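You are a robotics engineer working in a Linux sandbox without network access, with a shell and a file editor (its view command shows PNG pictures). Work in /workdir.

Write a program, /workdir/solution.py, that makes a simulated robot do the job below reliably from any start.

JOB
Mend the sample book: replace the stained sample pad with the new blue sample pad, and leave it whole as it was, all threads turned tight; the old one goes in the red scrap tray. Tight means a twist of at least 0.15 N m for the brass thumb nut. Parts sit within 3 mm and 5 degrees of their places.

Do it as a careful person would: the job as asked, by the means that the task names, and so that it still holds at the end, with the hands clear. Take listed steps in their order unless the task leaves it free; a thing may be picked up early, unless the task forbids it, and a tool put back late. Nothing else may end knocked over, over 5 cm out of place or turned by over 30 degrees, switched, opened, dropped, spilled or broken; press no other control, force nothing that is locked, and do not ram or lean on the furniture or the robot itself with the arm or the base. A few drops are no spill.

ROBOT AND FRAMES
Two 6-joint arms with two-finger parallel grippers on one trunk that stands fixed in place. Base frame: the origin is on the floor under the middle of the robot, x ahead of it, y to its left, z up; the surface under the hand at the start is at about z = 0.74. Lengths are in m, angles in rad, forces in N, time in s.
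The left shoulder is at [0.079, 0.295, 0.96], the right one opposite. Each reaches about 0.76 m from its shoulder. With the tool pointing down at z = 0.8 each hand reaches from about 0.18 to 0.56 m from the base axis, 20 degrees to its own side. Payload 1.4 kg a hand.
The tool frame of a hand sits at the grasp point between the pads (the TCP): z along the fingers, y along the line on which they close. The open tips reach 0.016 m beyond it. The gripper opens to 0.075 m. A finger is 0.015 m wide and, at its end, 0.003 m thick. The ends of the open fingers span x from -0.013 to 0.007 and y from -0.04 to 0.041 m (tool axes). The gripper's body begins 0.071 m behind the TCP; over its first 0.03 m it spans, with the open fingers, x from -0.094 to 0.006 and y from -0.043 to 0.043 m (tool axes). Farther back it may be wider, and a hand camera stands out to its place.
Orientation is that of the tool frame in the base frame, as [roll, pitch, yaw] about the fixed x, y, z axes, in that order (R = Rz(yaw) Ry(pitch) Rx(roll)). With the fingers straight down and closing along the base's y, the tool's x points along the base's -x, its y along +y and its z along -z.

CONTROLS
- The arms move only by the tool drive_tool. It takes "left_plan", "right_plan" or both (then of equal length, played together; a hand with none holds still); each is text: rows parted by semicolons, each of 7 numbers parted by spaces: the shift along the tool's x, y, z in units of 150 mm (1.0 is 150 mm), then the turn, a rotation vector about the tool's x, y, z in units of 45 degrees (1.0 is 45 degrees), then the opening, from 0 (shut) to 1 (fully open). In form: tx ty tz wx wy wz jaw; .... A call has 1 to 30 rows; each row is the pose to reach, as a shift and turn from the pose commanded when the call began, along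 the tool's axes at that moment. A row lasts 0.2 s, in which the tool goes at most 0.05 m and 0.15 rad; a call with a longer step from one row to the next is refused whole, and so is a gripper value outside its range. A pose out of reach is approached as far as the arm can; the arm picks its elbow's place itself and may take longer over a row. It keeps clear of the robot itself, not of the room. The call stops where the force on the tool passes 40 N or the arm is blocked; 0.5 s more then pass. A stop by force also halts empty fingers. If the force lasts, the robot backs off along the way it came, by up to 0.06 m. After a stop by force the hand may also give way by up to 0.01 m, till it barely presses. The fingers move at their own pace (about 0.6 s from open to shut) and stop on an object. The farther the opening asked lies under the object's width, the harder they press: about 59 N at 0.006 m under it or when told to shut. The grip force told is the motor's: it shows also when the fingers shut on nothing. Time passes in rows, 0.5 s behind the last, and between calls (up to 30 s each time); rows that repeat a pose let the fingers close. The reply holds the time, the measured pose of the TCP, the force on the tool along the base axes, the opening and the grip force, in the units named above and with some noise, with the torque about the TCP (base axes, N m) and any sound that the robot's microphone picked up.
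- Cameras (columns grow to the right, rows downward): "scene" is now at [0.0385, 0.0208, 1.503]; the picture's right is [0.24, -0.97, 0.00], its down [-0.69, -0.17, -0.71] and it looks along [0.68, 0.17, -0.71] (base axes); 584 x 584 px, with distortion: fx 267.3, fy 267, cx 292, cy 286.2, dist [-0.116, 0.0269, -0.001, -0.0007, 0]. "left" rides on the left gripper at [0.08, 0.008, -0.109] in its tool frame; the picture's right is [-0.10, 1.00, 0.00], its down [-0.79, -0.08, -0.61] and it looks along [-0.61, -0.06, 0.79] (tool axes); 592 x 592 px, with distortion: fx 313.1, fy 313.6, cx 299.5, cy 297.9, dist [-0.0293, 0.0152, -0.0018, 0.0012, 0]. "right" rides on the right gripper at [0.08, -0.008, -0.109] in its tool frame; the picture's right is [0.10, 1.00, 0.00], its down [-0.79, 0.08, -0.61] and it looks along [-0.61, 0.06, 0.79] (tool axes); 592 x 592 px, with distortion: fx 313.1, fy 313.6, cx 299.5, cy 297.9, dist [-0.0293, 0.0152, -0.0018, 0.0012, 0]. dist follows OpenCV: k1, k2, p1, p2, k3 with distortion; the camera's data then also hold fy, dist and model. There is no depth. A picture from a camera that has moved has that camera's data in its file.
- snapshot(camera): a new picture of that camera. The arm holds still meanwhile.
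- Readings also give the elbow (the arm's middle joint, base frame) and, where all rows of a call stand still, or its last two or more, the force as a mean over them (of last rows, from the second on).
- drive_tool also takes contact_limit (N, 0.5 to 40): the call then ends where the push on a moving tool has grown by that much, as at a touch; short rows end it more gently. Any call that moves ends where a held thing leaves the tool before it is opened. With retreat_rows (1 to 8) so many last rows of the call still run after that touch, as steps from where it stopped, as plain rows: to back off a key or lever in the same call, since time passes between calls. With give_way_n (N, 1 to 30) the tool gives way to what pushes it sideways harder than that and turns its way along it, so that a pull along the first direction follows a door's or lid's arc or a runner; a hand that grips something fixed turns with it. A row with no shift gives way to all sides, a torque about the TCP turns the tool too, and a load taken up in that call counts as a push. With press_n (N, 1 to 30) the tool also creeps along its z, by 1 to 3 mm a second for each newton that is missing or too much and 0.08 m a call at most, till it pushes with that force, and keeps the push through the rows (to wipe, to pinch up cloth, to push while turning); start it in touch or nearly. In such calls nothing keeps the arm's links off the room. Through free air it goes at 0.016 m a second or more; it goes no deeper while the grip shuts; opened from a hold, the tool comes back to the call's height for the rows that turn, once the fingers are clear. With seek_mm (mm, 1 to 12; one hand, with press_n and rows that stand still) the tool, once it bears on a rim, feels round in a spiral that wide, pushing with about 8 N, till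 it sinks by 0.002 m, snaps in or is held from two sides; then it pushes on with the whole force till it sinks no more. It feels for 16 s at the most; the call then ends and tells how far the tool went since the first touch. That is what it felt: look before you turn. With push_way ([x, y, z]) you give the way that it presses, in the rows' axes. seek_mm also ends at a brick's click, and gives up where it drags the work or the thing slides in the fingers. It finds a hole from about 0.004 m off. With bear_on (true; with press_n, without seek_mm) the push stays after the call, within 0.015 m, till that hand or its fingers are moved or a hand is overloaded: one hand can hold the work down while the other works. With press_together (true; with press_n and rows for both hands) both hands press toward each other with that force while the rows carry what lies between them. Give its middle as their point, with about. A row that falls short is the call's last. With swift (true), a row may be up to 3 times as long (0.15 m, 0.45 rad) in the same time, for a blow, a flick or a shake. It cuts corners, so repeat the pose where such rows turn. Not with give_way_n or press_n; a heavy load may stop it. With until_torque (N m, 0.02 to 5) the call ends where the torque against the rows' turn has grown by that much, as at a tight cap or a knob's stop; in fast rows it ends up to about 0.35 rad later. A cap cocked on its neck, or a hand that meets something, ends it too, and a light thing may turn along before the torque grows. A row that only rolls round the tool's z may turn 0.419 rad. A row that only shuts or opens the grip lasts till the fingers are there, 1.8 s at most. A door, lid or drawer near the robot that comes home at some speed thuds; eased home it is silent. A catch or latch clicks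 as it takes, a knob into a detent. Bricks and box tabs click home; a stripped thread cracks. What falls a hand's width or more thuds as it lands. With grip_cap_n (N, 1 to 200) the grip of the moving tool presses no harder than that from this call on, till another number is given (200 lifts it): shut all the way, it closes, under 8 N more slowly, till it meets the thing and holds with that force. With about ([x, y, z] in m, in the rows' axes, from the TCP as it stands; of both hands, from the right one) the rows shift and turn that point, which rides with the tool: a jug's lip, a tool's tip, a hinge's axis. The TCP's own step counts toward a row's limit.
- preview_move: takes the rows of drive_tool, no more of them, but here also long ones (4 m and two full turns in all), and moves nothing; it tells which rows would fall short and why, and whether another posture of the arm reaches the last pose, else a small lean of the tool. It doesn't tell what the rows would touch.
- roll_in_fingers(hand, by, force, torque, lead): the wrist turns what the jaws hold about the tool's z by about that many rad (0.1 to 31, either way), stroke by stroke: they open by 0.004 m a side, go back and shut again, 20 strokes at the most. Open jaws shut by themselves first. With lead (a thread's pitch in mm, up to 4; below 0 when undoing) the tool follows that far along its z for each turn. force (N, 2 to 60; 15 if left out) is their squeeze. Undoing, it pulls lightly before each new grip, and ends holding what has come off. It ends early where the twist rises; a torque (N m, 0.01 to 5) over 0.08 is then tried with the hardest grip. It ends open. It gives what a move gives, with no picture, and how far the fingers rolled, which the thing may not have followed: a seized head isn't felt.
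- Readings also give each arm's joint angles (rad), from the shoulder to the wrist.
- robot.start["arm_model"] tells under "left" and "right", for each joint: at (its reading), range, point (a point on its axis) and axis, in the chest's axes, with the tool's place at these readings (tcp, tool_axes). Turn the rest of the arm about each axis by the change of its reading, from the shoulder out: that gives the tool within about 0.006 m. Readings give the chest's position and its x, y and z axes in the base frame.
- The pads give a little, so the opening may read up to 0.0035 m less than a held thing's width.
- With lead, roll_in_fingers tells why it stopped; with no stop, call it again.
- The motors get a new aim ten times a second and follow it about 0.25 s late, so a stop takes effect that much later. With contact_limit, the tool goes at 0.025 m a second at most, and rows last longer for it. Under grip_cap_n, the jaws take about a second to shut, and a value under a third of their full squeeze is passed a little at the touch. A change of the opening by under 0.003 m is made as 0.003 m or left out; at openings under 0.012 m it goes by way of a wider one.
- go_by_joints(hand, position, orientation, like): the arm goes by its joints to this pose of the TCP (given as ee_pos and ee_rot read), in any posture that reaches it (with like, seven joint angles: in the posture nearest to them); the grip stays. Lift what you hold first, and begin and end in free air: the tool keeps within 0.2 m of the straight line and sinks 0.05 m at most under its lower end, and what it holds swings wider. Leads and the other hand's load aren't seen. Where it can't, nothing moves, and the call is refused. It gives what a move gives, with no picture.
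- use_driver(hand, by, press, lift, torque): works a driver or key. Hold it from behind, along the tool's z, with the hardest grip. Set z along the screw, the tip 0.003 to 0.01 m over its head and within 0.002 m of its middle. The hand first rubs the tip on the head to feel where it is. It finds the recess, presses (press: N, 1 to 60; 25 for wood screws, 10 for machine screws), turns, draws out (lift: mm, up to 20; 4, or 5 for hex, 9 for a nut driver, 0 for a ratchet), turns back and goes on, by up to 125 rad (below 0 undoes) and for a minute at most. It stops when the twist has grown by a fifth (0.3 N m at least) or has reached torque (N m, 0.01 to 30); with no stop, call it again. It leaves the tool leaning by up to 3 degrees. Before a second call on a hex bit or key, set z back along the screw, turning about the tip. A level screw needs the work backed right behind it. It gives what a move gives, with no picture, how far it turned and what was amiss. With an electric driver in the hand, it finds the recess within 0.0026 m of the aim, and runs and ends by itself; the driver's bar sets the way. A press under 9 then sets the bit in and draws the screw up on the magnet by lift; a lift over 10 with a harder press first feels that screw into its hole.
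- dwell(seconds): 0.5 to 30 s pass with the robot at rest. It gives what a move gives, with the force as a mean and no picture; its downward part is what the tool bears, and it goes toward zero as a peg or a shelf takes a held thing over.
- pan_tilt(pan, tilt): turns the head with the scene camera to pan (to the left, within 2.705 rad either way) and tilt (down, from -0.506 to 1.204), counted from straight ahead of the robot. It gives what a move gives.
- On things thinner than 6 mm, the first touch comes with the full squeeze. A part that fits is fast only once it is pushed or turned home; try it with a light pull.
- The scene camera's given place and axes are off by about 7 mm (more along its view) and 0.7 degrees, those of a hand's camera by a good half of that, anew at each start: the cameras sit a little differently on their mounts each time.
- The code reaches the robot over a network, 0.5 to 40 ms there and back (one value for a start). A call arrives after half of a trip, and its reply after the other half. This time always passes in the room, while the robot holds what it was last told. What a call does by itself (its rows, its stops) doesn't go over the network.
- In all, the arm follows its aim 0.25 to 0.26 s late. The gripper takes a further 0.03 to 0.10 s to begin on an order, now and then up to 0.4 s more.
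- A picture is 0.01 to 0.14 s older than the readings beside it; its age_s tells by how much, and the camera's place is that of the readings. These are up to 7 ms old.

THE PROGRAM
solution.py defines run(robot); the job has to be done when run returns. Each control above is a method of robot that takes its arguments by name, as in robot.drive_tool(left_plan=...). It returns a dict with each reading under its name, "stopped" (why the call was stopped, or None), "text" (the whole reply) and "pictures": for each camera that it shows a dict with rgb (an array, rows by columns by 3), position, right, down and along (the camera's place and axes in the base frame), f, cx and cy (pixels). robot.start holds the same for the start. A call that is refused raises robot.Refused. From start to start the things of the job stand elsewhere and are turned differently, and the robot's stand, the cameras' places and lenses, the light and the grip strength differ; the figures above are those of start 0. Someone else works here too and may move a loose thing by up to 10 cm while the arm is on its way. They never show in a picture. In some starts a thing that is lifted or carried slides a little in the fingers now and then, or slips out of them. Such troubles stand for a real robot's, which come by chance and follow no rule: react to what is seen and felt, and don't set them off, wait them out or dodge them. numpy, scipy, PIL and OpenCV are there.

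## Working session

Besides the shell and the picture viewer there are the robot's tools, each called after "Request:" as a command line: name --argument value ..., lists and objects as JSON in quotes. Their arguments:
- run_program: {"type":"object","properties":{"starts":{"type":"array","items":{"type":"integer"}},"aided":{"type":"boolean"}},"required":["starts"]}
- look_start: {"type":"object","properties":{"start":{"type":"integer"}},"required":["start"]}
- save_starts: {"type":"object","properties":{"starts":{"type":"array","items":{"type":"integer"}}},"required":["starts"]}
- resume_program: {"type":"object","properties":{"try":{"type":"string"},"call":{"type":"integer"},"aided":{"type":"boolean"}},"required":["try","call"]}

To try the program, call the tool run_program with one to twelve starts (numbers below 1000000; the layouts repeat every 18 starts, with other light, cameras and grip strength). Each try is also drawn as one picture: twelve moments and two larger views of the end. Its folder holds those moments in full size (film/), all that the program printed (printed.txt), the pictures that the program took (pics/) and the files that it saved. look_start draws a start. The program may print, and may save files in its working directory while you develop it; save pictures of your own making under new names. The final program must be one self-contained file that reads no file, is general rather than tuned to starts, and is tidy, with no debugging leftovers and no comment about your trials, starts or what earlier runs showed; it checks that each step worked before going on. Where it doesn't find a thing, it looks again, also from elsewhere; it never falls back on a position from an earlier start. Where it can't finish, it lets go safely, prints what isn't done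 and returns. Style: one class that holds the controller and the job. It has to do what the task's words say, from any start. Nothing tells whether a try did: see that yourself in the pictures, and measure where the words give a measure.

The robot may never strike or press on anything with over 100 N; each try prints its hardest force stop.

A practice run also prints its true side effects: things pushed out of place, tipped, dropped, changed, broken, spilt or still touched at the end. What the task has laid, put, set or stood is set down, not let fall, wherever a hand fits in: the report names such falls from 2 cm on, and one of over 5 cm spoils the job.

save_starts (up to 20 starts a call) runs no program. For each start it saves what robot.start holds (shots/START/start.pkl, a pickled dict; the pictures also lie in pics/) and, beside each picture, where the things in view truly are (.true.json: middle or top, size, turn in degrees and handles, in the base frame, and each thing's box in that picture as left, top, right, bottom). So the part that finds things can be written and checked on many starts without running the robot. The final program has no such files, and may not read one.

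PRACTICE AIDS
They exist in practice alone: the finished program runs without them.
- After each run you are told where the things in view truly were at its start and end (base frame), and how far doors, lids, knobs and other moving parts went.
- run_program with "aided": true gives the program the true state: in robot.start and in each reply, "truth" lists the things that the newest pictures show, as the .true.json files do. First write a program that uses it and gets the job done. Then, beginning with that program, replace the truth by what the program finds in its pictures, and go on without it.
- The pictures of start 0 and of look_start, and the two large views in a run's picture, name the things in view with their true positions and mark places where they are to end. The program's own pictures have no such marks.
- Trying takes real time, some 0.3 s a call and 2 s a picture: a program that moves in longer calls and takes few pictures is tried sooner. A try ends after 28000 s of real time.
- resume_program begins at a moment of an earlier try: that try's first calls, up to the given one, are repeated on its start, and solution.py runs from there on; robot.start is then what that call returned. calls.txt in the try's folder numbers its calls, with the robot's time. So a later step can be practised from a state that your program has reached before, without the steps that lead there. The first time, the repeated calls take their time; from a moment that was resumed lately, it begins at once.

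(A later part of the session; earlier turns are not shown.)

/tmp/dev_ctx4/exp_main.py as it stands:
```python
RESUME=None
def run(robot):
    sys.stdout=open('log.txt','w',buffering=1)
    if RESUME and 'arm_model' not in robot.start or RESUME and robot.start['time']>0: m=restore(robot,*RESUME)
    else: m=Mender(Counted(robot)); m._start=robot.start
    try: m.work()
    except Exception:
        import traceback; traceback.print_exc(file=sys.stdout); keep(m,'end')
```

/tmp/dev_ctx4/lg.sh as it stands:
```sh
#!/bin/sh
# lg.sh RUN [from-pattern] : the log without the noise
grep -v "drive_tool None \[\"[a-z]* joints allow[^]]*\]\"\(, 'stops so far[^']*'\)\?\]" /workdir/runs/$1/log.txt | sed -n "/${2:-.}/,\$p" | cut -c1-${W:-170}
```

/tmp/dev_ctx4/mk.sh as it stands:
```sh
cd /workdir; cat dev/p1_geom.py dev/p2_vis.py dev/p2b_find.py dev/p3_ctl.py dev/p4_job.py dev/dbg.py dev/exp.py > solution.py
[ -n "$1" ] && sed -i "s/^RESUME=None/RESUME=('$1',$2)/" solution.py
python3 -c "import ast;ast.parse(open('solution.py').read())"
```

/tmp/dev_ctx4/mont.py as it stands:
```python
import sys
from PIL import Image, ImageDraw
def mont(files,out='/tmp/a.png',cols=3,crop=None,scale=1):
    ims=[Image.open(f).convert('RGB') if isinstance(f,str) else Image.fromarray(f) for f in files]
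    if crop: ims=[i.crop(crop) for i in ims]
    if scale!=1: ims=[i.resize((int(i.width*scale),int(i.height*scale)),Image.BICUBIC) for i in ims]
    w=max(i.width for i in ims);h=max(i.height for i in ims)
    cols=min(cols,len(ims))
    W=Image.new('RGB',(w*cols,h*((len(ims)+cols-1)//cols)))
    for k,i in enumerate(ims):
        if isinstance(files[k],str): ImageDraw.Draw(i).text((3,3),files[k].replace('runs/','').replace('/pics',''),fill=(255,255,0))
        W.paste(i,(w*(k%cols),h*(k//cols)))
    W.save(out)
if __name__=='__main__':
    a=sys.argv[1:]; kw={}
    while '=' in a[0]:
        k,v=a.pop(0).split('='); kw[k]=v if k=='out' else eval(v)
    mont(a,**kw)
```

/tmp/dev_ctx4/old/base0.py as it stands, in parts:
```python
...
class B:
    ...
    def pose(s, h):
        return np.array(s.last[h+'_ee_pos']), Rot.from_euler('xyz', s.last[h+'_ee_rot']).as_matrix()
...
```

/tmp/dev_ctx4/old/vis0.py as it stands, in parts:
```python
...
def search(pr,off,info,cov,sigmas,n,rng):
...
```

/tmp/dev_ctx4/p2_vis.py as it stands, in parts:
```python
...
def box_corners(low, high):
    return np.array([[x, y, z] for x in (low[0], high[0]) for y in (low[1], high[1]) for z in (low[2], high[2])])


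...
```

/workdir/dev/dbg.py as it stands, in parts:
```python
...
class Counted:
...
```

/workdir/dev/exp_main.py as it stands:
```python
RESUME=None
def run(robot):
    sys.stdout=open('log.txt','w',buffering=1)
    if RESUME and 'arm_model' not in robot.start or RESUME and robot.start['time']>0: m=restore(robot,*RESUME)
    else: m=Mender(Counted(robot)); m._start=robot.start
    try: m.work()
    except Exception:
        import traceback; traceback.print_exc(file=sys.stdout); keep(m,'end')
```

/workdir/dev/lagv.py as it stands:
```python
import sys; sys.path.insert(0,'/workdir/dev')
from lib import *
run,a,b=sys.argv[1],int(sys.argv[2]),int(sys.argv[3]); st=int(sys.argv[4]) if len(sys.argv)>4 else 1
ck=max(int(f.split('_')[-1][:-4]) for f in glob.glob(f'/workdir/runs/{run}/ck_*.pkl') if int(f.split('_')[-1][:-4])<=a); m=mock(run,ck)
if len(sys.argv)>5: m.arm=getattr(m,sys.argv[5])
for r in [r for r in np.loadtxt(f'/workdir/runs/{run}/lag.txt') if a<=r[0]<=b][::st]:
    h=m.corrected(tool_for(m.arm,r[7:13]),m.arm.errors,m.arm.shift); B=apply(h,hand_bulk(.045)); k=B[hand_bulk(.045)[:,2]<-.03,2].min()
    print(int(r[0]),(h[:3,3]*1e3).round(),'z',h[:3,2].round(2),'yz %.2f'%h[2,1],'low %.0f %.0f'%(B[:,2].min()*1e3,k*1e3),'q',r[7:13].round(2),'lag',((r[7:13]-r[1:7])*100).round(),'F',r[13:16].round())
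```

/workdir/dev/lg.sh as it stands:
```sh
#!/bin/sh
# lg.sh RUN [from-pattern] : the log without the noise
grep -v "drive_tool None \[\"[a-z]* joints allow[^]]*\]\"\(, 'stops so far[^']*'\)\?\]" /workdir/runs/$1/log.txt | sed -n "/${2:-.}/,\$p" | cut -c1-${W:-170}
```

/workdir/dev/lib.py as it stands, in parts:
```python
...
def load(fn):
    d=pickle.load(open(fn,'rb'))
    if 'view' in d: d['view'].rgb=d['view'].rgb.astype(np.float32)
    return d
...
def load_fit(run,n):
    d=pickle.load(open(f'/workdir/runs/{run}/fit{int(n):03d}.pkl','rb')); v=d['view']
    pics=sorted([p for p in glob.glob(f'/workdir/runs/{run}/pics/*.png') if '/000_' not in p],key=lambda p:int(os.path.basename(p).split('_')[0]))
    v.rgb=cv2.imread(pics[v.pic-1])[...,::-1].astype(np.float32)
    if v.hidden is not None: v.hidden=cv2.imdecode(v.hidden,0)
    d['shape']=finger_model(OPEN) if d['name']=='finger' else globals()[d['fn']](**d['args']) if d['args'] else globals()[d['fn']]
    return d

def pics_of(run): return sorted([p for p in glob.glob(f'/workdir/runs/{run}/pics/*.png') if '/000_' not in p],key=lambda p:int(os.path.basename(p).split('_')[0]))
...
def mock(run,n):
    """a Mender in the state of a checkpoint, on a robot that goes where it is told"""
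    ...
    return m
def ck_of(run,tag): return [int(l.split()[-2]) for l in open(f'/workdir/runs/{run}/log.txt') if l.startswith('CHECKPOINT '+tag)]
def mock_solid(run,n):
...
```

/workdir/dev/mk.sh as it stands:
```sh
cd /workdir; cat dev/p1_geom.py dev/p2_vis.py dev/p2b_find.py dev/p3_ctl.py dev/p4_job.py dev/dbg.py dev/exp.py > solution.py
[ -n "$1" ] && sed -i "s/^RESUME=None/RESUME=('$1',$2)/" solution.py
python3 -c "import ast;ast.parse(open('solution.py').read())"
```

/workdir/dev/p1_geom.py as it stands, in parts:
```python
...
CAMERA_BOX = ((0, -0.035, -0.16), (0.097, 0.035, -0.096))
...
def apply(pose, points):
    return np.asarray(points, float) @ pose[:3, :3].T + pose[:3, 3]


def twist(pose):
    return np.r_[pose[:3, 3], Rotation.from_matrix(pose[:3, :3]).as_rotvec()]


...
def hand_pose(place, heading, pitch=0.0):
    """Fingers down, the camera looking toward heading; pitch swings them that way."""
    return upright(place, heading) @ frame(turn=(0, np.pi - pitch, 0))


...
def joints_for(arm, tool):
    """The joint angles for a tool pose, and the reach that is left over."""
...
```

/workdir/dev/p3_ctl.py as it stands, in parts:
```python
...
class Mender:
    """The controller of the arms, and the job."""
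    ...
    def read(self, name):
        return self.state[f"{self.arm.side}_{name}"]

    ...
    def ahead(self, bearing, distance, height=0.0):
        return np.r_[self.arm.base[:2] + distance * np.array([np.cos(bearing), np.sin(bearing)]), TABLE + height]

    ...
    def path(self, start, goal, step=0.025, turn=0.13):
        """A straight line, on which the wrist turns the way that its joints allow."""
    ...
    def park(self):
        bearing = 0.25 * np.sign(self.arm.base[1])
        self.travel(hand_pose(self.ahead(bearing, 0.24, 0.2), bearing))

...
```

View /tmp/a.png

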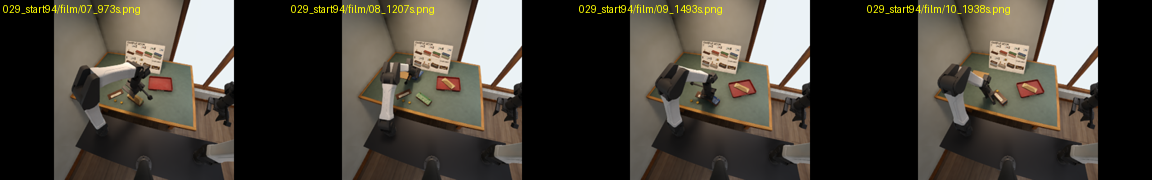

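```bash
cd /workdir; python3 dev/lagv.py 029_start94 724 960 1 left | awk '{gsub(/[\[\]]/,""); if($2+0>430 && $3+0<170) print}' | head -8; sh dev/lg.sh 029_start94 "DROP blue" | grep -v "fit[0-9]\|> find\|hole\|free_hand\|SETB\|rock" | sed 's/ | sampl.*//; s/Fz.* o / o /' | head -34
```

```text
727 601. 160. 802. z  0.57 -0.28 -0.77 yz 0.02 low 785 813 q  0.22  0.84  1.48  0.13  1.41 -0.17 lag -0.  1. -0.  0. -0.  0. F  4. -0. -1.
728 600. 161. 801. z  0.57 -0.28 -0.77 yz 0.02 low 784 813 q  0.22  0.84  1.48  0.13  1.41 -0.17 lag -0.  1. -0.  1. -0.  0. F -0.  0. -2.
730 600. 161. 801. z  0.57 -0.28 -0.77 yz 0.02 low 784 813 q  0.22  0.84  1.48  0.13  1.41 -0.17 lag -0.  1. -0.  1. -0. -0. F -0. -1. -1.
731 601. 160. 833. z  0.57 -0.28 -0.77 yz 0.02 low 816 845 q  0.22  0.78  1.44  0.22  1.41 -0.17 lag -0.  1. -0. -0.  0. -0. F  0.  1. -3.
741 585. 157. 880. z  0.45 -0.13 -0.88 yz -0.00 low 863 905 q 0.26 0.83 1.09 0.72 1.56 0.04 lag -0.  1. -0.  1. -0. -0. F  4. -1.  1.
744 516. 123. 883. z  0.2   0.52 -0.83 yz -0.01 low 866 904 q 0.49 0.98 0.78 1.44 2.15 1.79 lag -0. -1.  0. -1. -0. -1. F 1. 1. 0.
753 538. 153. 843. z  0.16  0.54 -0.83 yz -0.01 low 826 865 q 0.41 1.07 0.78 1.36 2.16 1.78 lag -0.  0. -1. -0. -0. -0. F 0. 1. 0.
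755 538. 153. 843. z  0.16  0.54 -0.83 yz -0.01 low 826 865 q 0.41 1.07 0.78 1.36 2.16 1.78 lag -0.  0. -1. -0. -0. -0. F  0.  0. -1.
DROP blue pad [637. 142. 782.] book [-51. 239.  42.]
Setback: the blue pad slipped out of the fingers.
   open t1215 [600.4 160.8 800.9] e [-1.3  2.3 -5. ] 0.2  o 0.021 0.0   blue  [684, 173, 746] 156 0
   open t1224 [294.5 359.6 940. ] e [2.2 0.2 0. ] -0.2  o 0.075 0.2   brass [334, 369, 747] -158 0
CHECKPOINT retrieve blue pad 736 t1224
    solid blue pad 0.66 [685.  171.6 751.2] 156 177
      solid13 truth [([684, 173, 746], 156.0, 0)]
    solid blue pad 0.75 [685.7 170.1 750.7] 156 179
      solid14 truth [([684, 173, 746], 156.0, 0)]
CHECKPOINT put_on blue pad 755 t1268
 > pick blue pad 760
   shut t1285 [669.5 180.  761.8] e [ 0.8 -0.5  5.3] 0.1  o 0.0552 49.8   blue  [684, 172, 746] 156 0
 > set_down  768
   open t1302 [334.2 -26.7 761.2] e [ 2.1 -0.8  1.3] 0.2  o 0.075 0.0   blue  [335, -43, 746] 90 0
 > pick blue pad 779
   shut t1315 [331.  -45.5 760. ] e [-2.9 -0.   2.7] 0.1  o 0.0552 49.5   blue  [331, -43, 746] 90 0
   open t1359 [396.9 191.  790.3] e [-0.7  0.3  1.4] 0.3  o 0.075 0.0   blue  [397, 191, 778] -114 0
CHECKPOINT put_on cover 804 t1364
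 > pick cover 808
   shut t1380 [401.5 398.5 758.3] e [3.5 1.2 7.4] 0.1  o 0.057 49.8   front [402, 398, 744] -46 0
DROP cover [384. 283. 814.] book [-81. -49.  73.]
Setback: the cover slipped out of the fingers.
   open t1389 [382.6 283.  831.5] e [-0.2 -0.  -1.7] 0.1  o 0.021 0.1   front [397, 336, 768] -65 17
   open t1395 [292.7 359.2 939.1] e [ 0.4 -0.2 -0.9] -0.2  o 0.0748 0.0   brass [334, 369, 747] -158 0
CHECKPOINT retrieve cover 831 t1396
    solid cover 0.79 [398.7 334.2 770.4] -65 17
      solid15 truth [([397, 336, 768], -65.0, 17)]
    solid cover 0.95 [398.1 336.  769.2] -64 17
      solid16 truth [([397, 336, 768], -65.0, 17)]
 > pick cover 844
   shut t1441 [397.8 339.  780.2] e [ 1.2 -0.3  2.3] -0.1  o 0.057 50.5   front [398, 336, 768] -64 17
 > set_down  853
   open t1450 [401.8 400.8 759.1] e [-0.7 -3.   2. ] -0.0  o 0.0749 0.0   front [405, 400, 744] -45 0
    solid cover 0.93 [405.  400.7 746.6] -46 4
```

```bash
cd /workdir; python3 dev/lagv.py 029_start94 756 775 1 left | cut -c1-150; sh dev/lg.sh 029_start94 "pick blue pad 760" | head -9; cat > /tmp/t.py <<'E'
import sys; sys.path.insert(0,'dev')
from lib import *
run='029_start94'
L=open(f'runs/{run}/log.txt').read(); a=L.index('pick blue pad 760'); n=int(re.search(r'fit(\d+)',L[a:])[1]); p=load_fit(run,n)['view'].pic
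os.system('python3 dev/mont.py cols=4 scale=.5 '+' '.join(pics_of(run)[p-4:p+4]))
m=mock(run,755); print(m.tray.pose, m.old.pose[:3,3])
E
python3 /tmp/t.py
```

```text
757 [396. 190. 854.] z [-0.01  0.   -1.  ] yz 0.00 low 838 884 q [0.32 0.56 1.62 0.95 1.57 0.05] lag [0. 0. 0. 0. 0. 0.] F [ 2. -1. -1.]
759 [641. 179. 817.] z [ 0.55 -0.12 -0.82] yz -0.00 low 801 839 q [0.2  1.01 1.05 0.46 1.56 0.04] lag [ 0. -1.  1. -0. -0. -0.] F [-4.  0.  0.]
761 [669. 180. 797.] z [ 0.61 -0.25 -0.75] yz 0.02 low 781 805 q [ 0.16  1.09  1.04  0.3   1.41 -0.15] lag [ 0. -1.  1.  0.  1.  0.] F [ 8. -1.  0.]
763 [669. 180. 766.] z [ 0.6  -0.26 -0.76] yz 0.01 low 750 775 q [ 0.16  1.14  1.05  0.23  1.41 -0.15] lag [ 0. -1.  1.  0.  0.  0.] F [-0.  0.  1.]
764 [669. 180. 762.] z [ 0.6  -0.26 -0.76] yz 0.01 low 746 771 q [ 0.16  1.15  1.05  0.22  1.41 -0.15] lag [ 0. -1.  0.  0.  0.  0.] F [ 6. -1.  0.]
766 [669. 180. 762.] z [ 0.6  -0.26 -0.76] yz 0.01 low 745 771 q [ 0.16  1.16  1.04  0.22  1.4  -0.15] lag [ 0. -1. -0.  1.  0.  0.] F [-1.  0.  1.]
767 [666. 180. 766.] z [ 0.59 -0.26 -0.77] yz 0.01 low 749 777 q [ 0.16  1.14  1.04  0.25  1.41 -0.15] lag [ 0.  2.  0. -1.  0.  0.] F [ 5. -2. -3.]
771 [329. -20. 773.] z [ 0.   -0.64 -0.77] yz -0.00 low 756 785 q [ 0.75  0.57  2.1  -0.06  1.08 -0.64] lag [-0. -0.  0.  1.  1.  0.] F [0. 1. 1.]
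772 [328. -21. 771.] z [-0.   -0.63 -0.77] yz -0.00 low 755 784 q [ 0.75  0.57  2.1  -0.06  1.08 -0.64] lag [-0. -0.  1.  1.  0. -0.] F [-4.  3.  0.]
773 [331. -23. 774.] z [ 0.   -0.64 -0.77] yz 0.00 low 757 786 q [ 0.75  0.57  2.09 -0.06  1.08 -0.64] lag [-0. -1.  1.  1.  1.  0.] F [-1.  2. -0.]
774 [334. -27. 761.] z [ 0.01 -0.65 -0.76] yz 0.01 low 744 770 q [ 0.75  0.62  2.09 -0.13  1.07 -0.64] lag [-0. -1. -0.  0. -0. -0.] F [-1.  2.  2.]
775 [334. -27. 762.] z [ 0.01 -0.65 -0.76] yz 0.01 low 745 771 q [ 0.75  0.62  2.09 -0.12  1.07 -0.64] lag [-0. -0.  0. -1. -0.  0.] F [ 0. -0. -2.]
 > pick blue pad 760
    fit246 blue share 0.74 n 41 at [687.3 172.4 744.3] 155.9 moved [-0.2  1.4  0.5] [ 0.2 -0.1 -0.1]
    fit247 blue share 0.72 n 38 at [687.6 172.9 744.3] 156.0 moved [-0.1 -0.6  0.1] [0.1 0.1 0.1]
   shut t1285 [669.5 180.  761.8] e [ 0.8 -0.5  5.3] 0.1 Fz 1.4 Tz 0.04 o 0.0552 49.8   blue  [684, 172, 746] 156 0 | sampl [397, 192, 770] -113 0
    fit248 blue share 0.72 n 32 at [683.9 172.6 747.5] 156.2 moved [-0.1  0.1 -0.1] [0.1 0.  0.2]
    fit249 blue share 0.73 n 32 at [683.9 172.6 747.5] 156.2 moved [-0.1  0.1 -0.1] [0.1 0.  0.2]
 > set_down  768
   open t1302 [334.2 -26.7 761.2] e [ 2.1 -0.8  1.3] 0.2 Fz -0.5 Tz 0.02 o 0.075 0.0   blue  [335, -43, 746] 90 0 | sampl [397, 192, 770] -113 0
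 > find blue pad 777
[[ 0.161  0.987  0.015  0.633]
 [-0.987  0.161  0.     0.008]
 [-0.002 -0.015  1.     0.739]
 [ 0.     0.     0.     1.   ]] [0.638 0.01  0.744]
```

View /tmp/a.png

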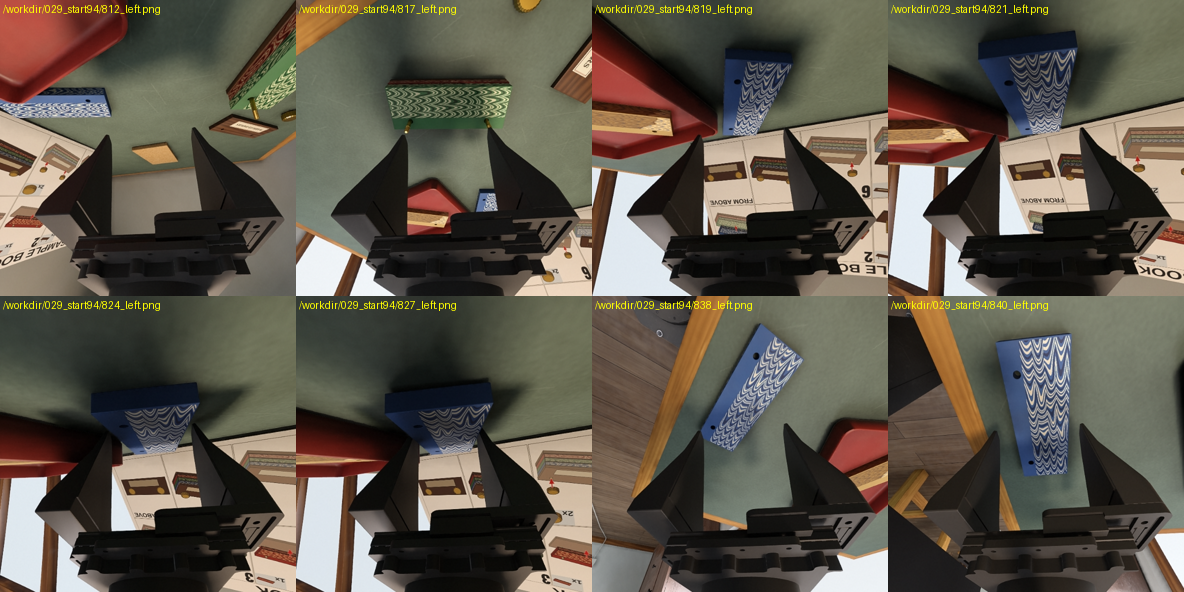

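```bash
cd /workdir; cp dev/exp.py dev/exp_main.py; cat > dev/exp.py <<'E'
RESUME=None
def run(robot):
    import re
    sys.stdout=open('log.txt','w',buffering=1)
    m=Mender(robot); m.robot=Counted(robot)
    for m.arm in (m.right,m.left): m.park()
    arm=m.arm; out=[]
    for b,side,h,p in product((0.4,0,-0.4,-0.8),(0,-1.5,1.5),(0.02,0.08),(-0.5,0,0.3,0.55,0.8)):
        ds=np.arange(0.37,0.095,-0.01)
        poses=[hand_pose(m.ahead(b,d,h),b+side,p) for d in ds]
        rows=[np.r_[twist(inv(arm.sent)@q)/np.repeat([0.15,np.pi/4],3),0.6] for q in poses]
        t=robot.preview_move(left_plan="; ".join(" ".join(f"{v:.6f}" for v in r) for r in rows))['text']
        out.append((b,side,h,p,poses,t))
        if len(out)<4: print(t)
    pickle.dump(out,open('probe.pkl','wb'))
E
sh dev/mk.sh; cp dev/exp_main.py dev/exp.py
```

```text
(no output)
```

Request:
run_program --starts '[0]' --aided true

```text
start 0: the program ran to its end; ended at 8 s after 122 calls; force stops 0; side effects: none; picture: runs/030_start0/film.png
truly, at the start (base frame, m): sample book middle [0.473, 0.164, 0.77], turned -143.0 degrees; red sample pad middle [0.473, 0.164, 0.754], turned -143.0 degrees; green sample pad middle [0.473, 0.164, 0.766], turned -143.0 degrees; blue sample pad middle [0.632, 0.442, 0.752], turned 113.0 degrees; front cover middle [0.473, 0.164, 0.788], turned -143.0 degrees; brass thumb nut middle [0.522, 0.182, 0.799], turned -143.0 degrees; brass thumb nut middle [0.443, 0.121, 0.799], turned -143.0 degrees; stained sample pad middle [0.473, 0.164, 0.778], turned -143.0 degrees; scrap tray top [0.559, -0.14, 0.744], turned -87.0 degrees; red scrap tray middle [0.559, -0.14, 0.755], turned -87.0 degrees; spare pad board middle [0.559, 0.378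, 0.746], turned -76.0 degrees
truly, at the end (base frame, m): sample book middle [0.473, 0.164, 0.77], turned -143.0 degrees; red sample pad middle [0.473, 0.164, 0.754], turned -143.0 degrees; green sample pad middle [0.473, 0.164, 0.766], turned -143.0 degrees; blue sample pad middle [0.632, 0.442, 0.752], turned 113.0 degrees; front cover middle [0.473, 0.164, 0.788], turned -143.0 degrees; brass thumb nut middle [0.522, 0.182, 0.799], turned -143.0 degrees; brass thumb nut middle [0.443, 0.121, 0.799], turned -143.0 degrees; stained sample pad middle [0.473, 0.164, 0.778], turned -143.0 degrees; scrap tray top [0.559, -0.14, 0.744], turned -87.0 degrees; spare pad board middle [0.559, 0.378, 0.746], turned -76.0 degrees; red scrap tray middle [0.559, -0.14, 0.755], turned -87.0 degrees
```

```bash
cd /workdir; cut -c1-700 runs/030_start0/log.txt | head -12
```

```text
left hand would fall short: row 1, 26, 27, 28 (row 1: joint 4 at its end (1 is at the shoulder); short by 0.008 m and 0.017 rad; no clear posture reaches the last pose from here; it does with the tool turned by [-0.209, 0.489, 0.0] rad about the base axes)
left hand would fall short: row 24, 25, 26, 27, 28 (row 24: the arm would meet the robot's body; short by 0.012 m and 0.0 rad; no clear posture reaches the last pose from here)
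left hand would fall short: row 13, 14, 15, 16, 17, 18, 19, 20, 21, 22, 23, 24, 25, 26, 27, 28 (row 13: the arm would meet the robot's body; short by 0.005 m and 0.0 rad; no clear posture reaches the last pose from here)
```

```bash
cd /workdir; cat > /tmp/t.py <<'E'
import sys; sys.path.insert(0,'dev')
from lib import *
m=mock('029_start94',755); arm=m.left
for b,side,h,p,poses,t in pickle.load(open('runs/030_start0/probe.pkl','rb')):
    r=re.search(r'\(row (\d+): ([^;]*);',t)
    if not r or 'meet' not in r[2] or int(r[1])==1: continue
    P=poses[int(r[1])-1]; q=joints_for(arm,P)[0]; cam=apply(P,box_corners(*CAMERA_BOX)); w=apply(P,arm.wrist)
    c=apply(P,(0.08,0,-0.125))
    print(b,side,h,p,f'd {0.38-.01*int(r[1]):.2f}','q',q[:4].round(2),'cam',c.round(3),f'r {norm((c-arm.base)[:2]):.3f}','wrist',w.round(3),f'r {norm((w-arm.base)[:2]):.3f}',r[2][19:])
E
python3 /tmp/t.py
```

```text
0.4 0 0.02 0 d 0.14 q [-0.4   0.16  2.72  0.27] cam [0.115 0.323 0.885] r 0.060 wrist [0.229 0.372 0.926] r 0.184 the robot's body
0.4 0 0.02 0.3 d 0.25 q [-0.4   0.25  2.56  0.03] cam [0.186 0.353 0.856] r 0.137 wrist [0.284 0.395 0.932] r 0.243 the robot's body
0.4 0 0.02 0.55 d 0.26 q [-0.4   0.19  2.78 -0.38] cam [0.176 0.349 0.825] r 0.126 wrist [0.254 0.382 0.925] r 0.211 the robot's body
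0.4 0 0.02 0.8 d 0.27 q [-0.4   0.32  2.96 -0.94] cam [0.175 0.348 0.79 ] r 0.125 wrist [0.227 0.371 0.908] r 0.181 the robot's body
0.4 0 0.08 0 d 0.16 q [-0.4  -0.03  2.55  0.63] cam [0.134 0.331 0.945] r 0.080 wrist [0.248 0.379 0.986] r 0.204 the robot's body
0.4 0 0.08 0.3 d 0.17 q [-0.4  -0.32  2.76  0.4 ] cam [0.112 0.322 0.916] r 0.057 wrist [0.21  0.363 0.992] r 0.163 the robot's body
0.4 0 0.08 0.55 d 0.20 q [-0.4  -0.43  2.89  0.13] cam [0.121 0.326 0.885] r 0.066 wrist [0.199 0.359 0.985] r 0.151 the robot's body
0.4 0 0.08 0.8 d 0.27 q [-0.4  -0.17  2.9  -0.39] cam [0.175 0.348 0.85 ] r 0.125 wrist [0.227 0.371 0.968] r 0.181 the robot's body
0.4 -1.5 0.02 -0.5 d 0.16 q [0.21 0.49 2.54 0.43] cam [0.203 0.371 0.908] r 0.160 wrist [0.261 0.257 0.885] r 0.206 the robot's body
0.4 -1.5 0.02 0 d 0.17 q [-0.15  0.14  2.74  0.26] cam [0.18  0.437 0.885] r 0.183 wrist [0.237 0.327 0.926] r 0.179 the robot's body
0.4 -1.5 0.02 0.3 d 0.18 q [-0.44  0.11  2.73  0.29] cam [0.174 0.471 0.856] r 0.206 wrist [0.223 0.376 0.932] r 0.180 the robot's body
0.4 -1.5 0.02 0.55 d 0.18 q [-0.67  0.19  2.69  0.39] cam [0.165 0.489 0.825] r 0.216 wrist [0.203 0.414 0.925] r 0.183 the robot's body
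0.4 -1.5 0.02 0.8 d 0.19 q [-0.85  0.39  2.54  0.57] cam [0.169 0.503 0.79 ] r 0.231 wrist [0.195 0.453 0.908] r 0.204 the robot's body
0.4 -1.5 0.08 -0.5 d 0.15 q [0.24 0.21 2.55 0.73] cam [0.193 0.367 0.968] r 0.150 wrist [0.252 0.253 0.945] r 0.198 the robot's body
0.4 -1.5 0.08 0 d 0.16 q [-0.14 -0.18  2.67  0.65] cam [0.171 0.434 0.945] r 0.174 wrist [0.227 0.323 0.986] r 0.169 the robot's body
0.4 -1.5 0.08 0.3 d 0.17 q [-0.44 -0.2   2.66  0.67] cam [0.165 0.467 0.916] r 0.197 wrist [0.213 0.372 0.992] r 0.170 the robot's body
0.4 -1.5 0.08 0.55 d 0.18 q [-0.67 -0.07  2.59  0.74] cam [0.165 0.489 0.885] r 0.216 wrist [0.203 0.414 0.985] r 0.183 the robot's body
0.4 -1.5 0.08 0.8 d 0.19 q [-0.85  0.14  2.49  0.87] cam [0.169 0.503 0.85 ] r 0.231 wrist [0.195 0.453 0.968] r 0.204 the robot's body
0.4 1.5 0.02 -0.5 d 0.20 q [-0.91  0.55  2.41  0.48] cam [0.247 0.368 0.908] r 0.200 wrist [0.206 0.49  0.885] r 0.239 the robot's body
0.4 1.5 0.02 0 d 0.20 q [-0.61  0.23  2.62  0.3 ] cam [0.27  0.302 0.885] r 0.210 wrist [0.23  0.419 0.926] r 0.208 the robot's body
0.4 1.5 0.02 0.3 d 0.19 q [-0.36  0.14  2.69  0.3 ] cam [0.272 0.267 0.856] r 0.214 wrist [0.237 0.367 0.932] r 0.190 the robot's body
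0.4 1.5 0.02 0.55 d 0.19 q [-0.14  0.22  2.65  0.39] cam [0.278 0.248 0.825] r 0.225 wrist [0.251 0.327 0.925] r 0.193 the robot's body
0.4 1.5 0.08 -0.5 d 0.20 q [-0.91  0.31  2.38  0.74] cam [0.247 0.368 0.968] r 0.200 wrist [0.206 0.49  0.945] r 0.239 the robot's body
0.4 1.5 0.08 0 d 0.18 q [-0.63 -0.09  2.6   0.63] cam [0.252 0.294 0.945] r 0.192 wrist [0.211 0.412 0.986] r 0.188 the robot's body
0.4 1.5 0.08 0.3 d 0.17 q [-0.36 -0.2   2.66  0.67] cam [0.253 0.259 0.916] r 0.198 wrist [0.219 0.359 0.992] r 0.170 the robot's body
0.4 1.5 0.08 0.55 d 0.16 q [-0.09 -0.14  2.66  0.77] cam [0.25  0.236 0.885] r 0.201 wrist [0.223 0.315 0.985] r 0.164 the robot's body
0 0 0.02 0 d 0.14 q [0.   0.16 2.72 0.27] cam [0.12  0.3   0.885] r 0.060 wrist [0.244 0.3   0.926] r 0.184 the robot's body
0 0 0.02 0.3 d 0.23 q [0.   0.2  2.65 0.  ] cam [0.177 0.3   0.856] r 0.117 wrist [0.283 0.3   0.932] r 0.223 the robot's body
0 0 0.02 0.55 d 0.25 q [ 0.    0.17  2.82 -0.39] cam [0.176 0.3   0.825] r 0.117 wrist [0.261 0.3   0.925] r 0.201 the robot's body
0 0 0.02 0.8 d 0.25 q [ 0.    0.31  3.04 -1.01] cam [0.164 0.3   0.79 ] r 0.105 wrist [0.221 0.3   0.908] r 0.161 the robot's body
0 0 0.08 0 d 0.16 q [ 0.   -0.03  2.55  0.63] cam [0.14  0.3   0.945] r 0.080 wrist [0.264 0.3   0.986] r 0.204 the robot's body
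0 0 0.08 0.3 d 0.17 q [ 0.   -0.32  2.76  0.4 ] cam [0.117 0.3   0.916] r 0.057 wrist [0.223 0.3   0.992] r 0.163 the robot's body
0 0 0.08 0.55 d 0.19 q [ 0.   -0.49  2.91  0.17] cam [0.116 0.3   0.885] r 0.057 wrist [0.201 0.3   0.985] r 0.141 the robot's body
0 0 0.08 0.8 d 0.26 q [ 0.   -0.22  2.94 -0.38] cam [0.174 0.3   0.85 ] r 0.115 wrist [0.231 0.3   0.968] r 0.171 the robot's body
0 -1.5 0.02 -0.5 d 0.16 q [0.61 0.49 2.54 0.43] cam [0.219 0.31  0.908] r 0.160 wrist [0.228 0.182 0.885] r 0.206 the robot's body
0 -1.5 0.02 0 d 0.16 q [0.26 0.11 2.78 0.25] cam [0.214 0.38  0.885] r 0.174 wrist [0.223 0.256 0.926] r 0.169 the robot's body
0 -1.5 0.02 0.3 d 0.16 q [-0.04  0.04  2.81  0.28] cam [0.212 0.413 0.856] r 0.189 wrist [0.219 0.307 0.932] r 0.160 the robot's body
0 -1.5 0.02 0.55 d 0.16 q [-0.3   0.14  2.76  0.38] cam [0.21  0.433 0.825] r 0.201 wrist [0.216 0.349 0.925] r 0.164 the robot's body
0 -1.5 0.08 -0.5 d 0.15 q [0.64 0.21 2.55 0.73] cam [0.209 0.31  0.968] r 0.150 wrist [0.218 0.182 0.945] r 0.198 the robot's body
0 -1.5 0.08 0 d 0.15 q [ 0.28 -0.22  2.7   0.66] cam [0.204 0.38  0.945] r 0.165 wrist [0.213 0.256 0.986] r 0.160 the robot's body
0 -1.5 0.08 0.3 d 0.15 q [-0.05 -0.29  2.72  0.7 ] cam [0.202 0.413 0.916] r 0.181 wrist [0.209 0.307 0.992] r 0.150 the robot's body
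0 -1.5 0.08 0.55 d 0.16 q [-0.3  -0.14  2.66  0.77] cam [0.21  0.433 0.885] r 0.201 wrist [0.216 0.349 0.985] r 0.164 the robot's body
0 1.5 0.02 -0.5 d 0.16 q [-0.61  0.49  2.55  0.43] cam [0.219 0.29  0.908] r 0.160 wrist [0.228 0.418 0.885] r 0.206 the robot's body
0 1.5 0.02 0 d 0.16 q [-0.26  0.11  2.78  0.25] cam [0.214 0.22  0.885] r 0.174 wrist [0.223 0.344 0.926] r 0.169 the robot's body
0 1.5 0.02 0.3 d 0.16 q [0.05 0.04 2.81 0.28] cam [0.212 0.187 0.856] r 0.190 wrist [0.219 0.293 0.932] r 0.160 the robot's body
0 1.5 0.02 0.55 d 0.16 q [0.31 0.14 2.76 0.39] cam [0.21  0.167 0.825] r 0.201 wrist [0.216 0.251 0.925] r 0.164 the robot's body
0 1.5 0.08 -0.5 d 0.16 q [-0.61  0.23  2.52  0.73] cam [0.219 0.29  0.968] r 0.160 wrist [0.228 0.418 0.945] r 0.206 the robot's body
0 1.5 0.08 0 d 0.15 q [-0.28 -0.22  2.71  0.66] cam [0.204 0.22  0.945] r 0.165 wrist [0.213 0.344 0.986] r 0.159 the robot's body
0 1.5 0.08 0.3 d 0.15 q [ 0.05 -0.29  2.72  0.7 ] cam [0.202 0.187 0.916] r 0.182 wrist [0.209 0.293 0.992] r 0.150 the robot's body
0 1.5 0.08 0.55 d 0.16 q [ 0.31 -0.14  2.66  0.77] cam [0.21  0.167 0.885] r 0.201 wrist [0.216 0.251 0.985] r 0.164 the robot's body
-0.4 0 0.02 0 d 0.14 q [0.4  0.16 2.72 0.27] cam [0.115 0.277 0.885] r 0.060 wrist [0.229 0.228 0.926] r 0.184 the robot's body
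-0.4 0 0.02 0.3 d 0.24 q [0.4  0.22 2.6  0.01] cam [0.177 0.251 0.856] r 0.127 wrist [0.274 0.209 0.932] r 0.233 the robot's body
-0.4 0 0.02 0.55 d 0.26 q [ 0.4   0.19  2.77 -0.38] cam [0.176 0.251 0.825] r 0.127 wrist [0.254 0.218 0.925] r 0.211 the robot's body
-0.4 0 0.02 0.8 d 0.27 q [ 0.4   0.32  2.96 -0.94] cam [0.175 0.251 0.79 ] r 0.125 wrist [0.227 0.229 0.908] r 0.182 the robot's body
-0.4 0 0.08 0 d 0.16 q [ 0.4  -0.03  2.55  0.63] cam [0.134 0.269 0.945] r 0.080 wrist [0.248 0.22  0.986] r 0.204 the robot's body
-0.4 0 0.08 0.3 d 0.17 q [ 0.4  -0.32  2.76  0.4 ] cam [0.112 0.278 0.916] r 0.057 wrist [0.21  0.236 0.992] r 0.163 the robot's body
-0.4 0 0.08 0.55 d 0.19 q [ 0.4  -0.49  2.91  0.17] cam [0.112 0.278 0.885] r 0.057 wrist [0.189 0.245 0.985] r 0.141 the robot's body
-0.4 0 0.08 0.8 d 0.27 q [ 0.4  -0.17  2.9  -0.39] cam [0.175 0.251 0.85 ] r 0.125 wrist [0.227 0.229 0.968] r 0.182 the robot's body
-0.4 -1.5 0.02 -0.5 d 0.20 q [0.92 0.55 2.41 0.48] cam [0.247 0.232 0.908] r 0.200 wrist [0.206 0.11  0.885] r 0.240 the robot's body
-0.4 -1.5 0.02 0 d 0.20 q [0.61 0.23 2.62 0.3 ] cam [0.27  0.298 0.885] r 0.210 wrist [0.23  0.18  0.926] r 0.208 the robot's body
-0.4 -1.5 0.02 0.3 d 0.19 q [0.36 0.14 2.69 0.3 ] cam [0.272 0.333 0.856] r 0.214 wrist [0.237 0.233 0.932] r 0.190 the robot's body
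-0.4 -1.5 0.02 0.55 d 0.19 q [0.14 0.22 2.65 0.39] cam [0.278 0.352 0.825] r 0.224 wrist [0.251 0.273 0.925] r 0.193 the robot's body
-0.4 -1.5 0.08 -0.5 d 0.21 q [0.9  0.34 2.35 0.74] cam [0.257 0.228 0.968] r 0.210 wrist [0.215 0.106 0.945] r 0.249 the robot's body
-0.4 -1.5 0.08 0 d 0.18 q [ 0.64 -0.09  2.6   0.63] cam [0.252 0.306 0.945] r 0.192 wrist [0.211 0.188 0.986] r 0.189 the robot's body
-0.4 -1.5 0.08 0.3 d 0.17 q [ 0.36 -0.2   2.66  0.67] cam [0.253 0.341 0.916] r 0.198 wrist [0.219 0.24  0.992] r 0.170 the robot's body
-0.4 -1.5 0.08 0.55 d 0.16 q [ 0.1  -0.14  2.66  0.77] cam [0.25  0.364 0.885] r 0.201 wrist [0.223 0.284 0.985] r 0.164 the robot's body
-0.4 1.5 0.02 -0.5 d 0.15 q [-0.24  0.48  2.58  0.42] cam [0.193 0.232 0.908] r 0.150 wrist [0.252 0.347 0.885] r 0.198 the robot's body
-0.4 1.5 0.02 0 d 0.17 q [0.15 0.14 2.74 0.26] cam [0.18  0.162 0.885] r 0.183 wrist [0.236 0.273 0.926] r 0.179 the robot's body
-0.4 1.5 0.02 0.3 d 0.19 q [0.44 0.14 2.69 0.3 ] cam [0.183 0.125 0.856] r 0.214 wrist [0.232 0.22  0.932] r 0.190 the robot's body
-0.4 1.5 0.02 0.55 d 0.20 q [0.65 0.24 2.61 0.4 ] cam [0.184 0.103 0.825] r 0.233 wrist [0.222 0.178 0.925] r 0.203 the robot's body
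-0.4 1.5 0.02 0.8 d 0.20 q [0.83 0.41 2.51 0.57] cam [0.178 0.092 0.79 ] r 0.239 wrist [0.204 0.143 0.908] r 0.213 the robot's body
-0.4 1.5 0.08 -0.5 d 0.15 q [-0.24  0.21  2.55  0.73] cam [0.193 0.232 0.968] r 0.150 wrist [0.252 0.347 0.945] r 0.198 the robot's body
-0.4 1.5 0.08 0 d 0.16 q [ 0.14 -0.18  2.67  0.65] cam [0.171 0.166 0.945] r 0.174 wrist [0.227 0.277 0.986] r 0.169 the robot's body
-0.4 1.5 0.08 0.3 d 0.17 q [ 0.44 -0.2   2.66  0.67] cam [0.165 0.133 0.916] r 0.198 wrist [0.213 0.227 0.992] r 0.170 the robot's body
-0.4 1.5 0.08 0.55 d 0.18 q [ 0.67 -0.07  2.59  0.74] cam [0.165 0.111 0.885] r 0.217 wrist [0.203 0.186 0.985] r 0.183 the robot's body
-0.4 1.5 0.08 0.8 d 0.20 q [0.83 0.17 2.45 0.86] cam [0.178 0.092 0.85 ] r 0.239 wrist [0.204 0.143 0.968] r 0.213 the robot's body
-0.8 0 0.02 0 d 0.21 q [0.8  0.35 2.43 0.36] cam [0.15  0.207 0.885] r 0.130 wrist [0.237 0.118 0.926] r 0.254 the robot's body
-0.8 0 0.02 0.3 d 0.28 q [0.8  0.33 2.44 0.07] cam [0.176 0.18  0.856] r 0.167 wrist [0.25  0.104 0.932] r 0.273 the robot's body
-0.8 0 0.02 0.55 d 0.29 q [ 0.8   0.27  2.65 -0.33] cam [0.169 0.188 0.825] r 0.157 wrist [0.228 0.127 0.925] r 0.241 the robot's body
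-0.8 0 0.02 0.8 d 0.30 q [ 0.8   0.36  2.84 -0.86] cam [0.168 0.189 0.79 ] r 0.155 wrist [0.207 0.148 0.908] r 0.212 the robot's body
-0.8 0 0.08 0 d 0.21 q [0.8  0.15 2.35 0.64] cam [0.15  0.207 0.945] r 0.130 wrist [0.237 0.118 0.986] r 0.254 the robot's body
-0.8 0 0.08 0.3 d 0.22 q [ 0.8  -0.09  2.59  0.34] cam [0.134 0.223 0.916] r 0.107 wrist [0.208 0.147 0.992] r 0.213 the robot's body
-0.8 0 0.08 0.55 d 0.23 q [ 0.8  -0.25  2.79  0.05] cam [0.127 0.231 0.885] r 0.097 wrist [0.186 0.17  0.985] r 0.181 the robot's body
-0.8 0 0.08 0.8 d 0.30 q [ 0.8  -0.03  2.79 -0.42] cam [0.168 0.189 0.85 ] r 0.155 wrist [0.207 0.148 0.968] r 0.212 the robot's body
-0.8 -1.5 0.02 -0.5 d 0.29 q [1.18 0.7  2.05 0.62] cam [0.269 0.1   0.908] r 0.290 wrist [0.183 0.004 0.885] r 0.321 the robot's body
-0.8 -1.5 0.02 0 d 0.30 q [0.94 0.49 2.19 0.46] cam [0.322 0.144 0.885] r 0.305 wrist [0.24  0.052 0.926] r 0.307 the robot's body
-0.8 -1.5 0.02 0.3 d 0.28 q [0.78 0.4  2.31 0.42] cam [0.331 0.184 0.856] r 0.295 wrist [0.26  0.104 0.932] r 0.280 the robot's body
-0.8 -1.5 0.02 0.55 d 0.26 q [0.61 0.39 2.37 0.45] cam [0.33  0.213 0.825] r 0.284 wrist [0.274 0.15  0.925] r 0.261 the robot's body
-0.8 -1.5 0.02 0.8 d 0.23 q [0.42 0.46 2.4  0.58] cam [0.317 0.243 0.79 ] r 0.263 wrist [0.279 0.201 0.908] r 0.241 the robot's body
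-0.8 -1.5 0.08 -0.5 d 0.32 q [1.15 0.6  1.89 0.86] cam [0.29  0.078 0.968] r 0.320 wrist [ 0.204 -0.018  0.945] r 0.349 the robot's body
-0.8 -1.5 0.08 0 d 0.26 q [0.97 0.19 2.3  0.65] cam [0.294 0.173 0.945] r 0.267 wrist [0.212 0.08  0.986] r 0.267 the robot's body
-0.8 -1.5 0.08 0.3 d 0.23 q [0.77 0.05 2.44 0.64] cam [0.296 0.219 0.916] r 0.249 wrist [0.225 0.14  0.992] r 0.230 the robot's body
-0.8 -1.5 0.08 0.55 d 0.21 q [0.57 0.04 2.49 0.72] cam [0.295 0.249 0.885] r 0.241 wrist [0.239 0.186 0.985] r 0.213 the robot's body
-0.8 -1.5 0.08 0.8 d 0.20 q [0.37 0.17 2.45 0.86] cam [0.296 0.265 0.85 ] r 0.239 wrist [0.258 0.222 0.968] r 0.213 the robot's body
-0.8 1.5 0.02 -0.5 d 0.18 q [0.24 0.52 2.48 0.45] cam [0.177 0.164 0.908] r 0.180 wrist [0.276 0.247 0.885] r 0.222 the robot's body
-0.8 1.5 0.02 0 d 0.20 q [0.59 0.23 2.62 0.3 ] cam [0.138 0.105 0.885] r 0.210 wrist [0.233 0.185 0.926] r 0.208 the robot's body
-0.8 1.5 0.02 0.3 d 0.31 q [0.82 0.48 2.18 0.47] cam [0.189 0.004 0.856] r 0.323 wrist [0.27  0.073 0.932] r 0.310 the robot's body
-0.8 1.5 0.02 0.55 d 0.33 q [0.95 0.57 2.06 0.56] cam [ 0.188 -0.023  0.825] r 0.347 wrist [0.252 0.031 0.925] r 0.330 the robot's body
-0.8 1.5 0.02 0.8 d 0.33 q [1.07 0.66 1.99 0.69] cam [ 0.179 -0.031  0.79 ] r 0.351 wrist [0.222 0.006 0.908] r 0.336 the robot's body
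-0.8 1.5 0.08 -0.5 d 0.19 q [0.26 0.29 2.42 0.73] cam [0.184 0.157 0.968] r 0.190 wrist [0.283 0.24  0.945] r 0.231 the robot's body
-0.8 1.5 0.08 0 d 0.20 q [ 0.59 -0.02  2.53  0.63] cam [0.138 0.105 0.945] r 0.210 wrist [0.233 0.185 0.986] r 0.208 the robot's body
-0.8 1.5 0.08 0.3 d 0.21 q [ 0.83 -0.03  2.52  0.64] cam [0.12  0.076 0.916] r 0.232 wrist [0.201 0.145 0.992] r 0.210 the robot's body
-0.8 1.5 0.08 0.55 d 0.23 q [1.01 0.1  2.42 0.71] cam [0.118 0.049 0.885] r 0.258 wrist [0.182 0.103 0.985] r 0.232 the robot's body
-0.8 1.5 0.08 0.8 d 0.33 q [1.07 0.51 1.95 0.89] cam [ 0.179 -0.031  0.85 ] r 0.351 wrist [0.222 0.006 0.968] r 0.336 the robot's body
```

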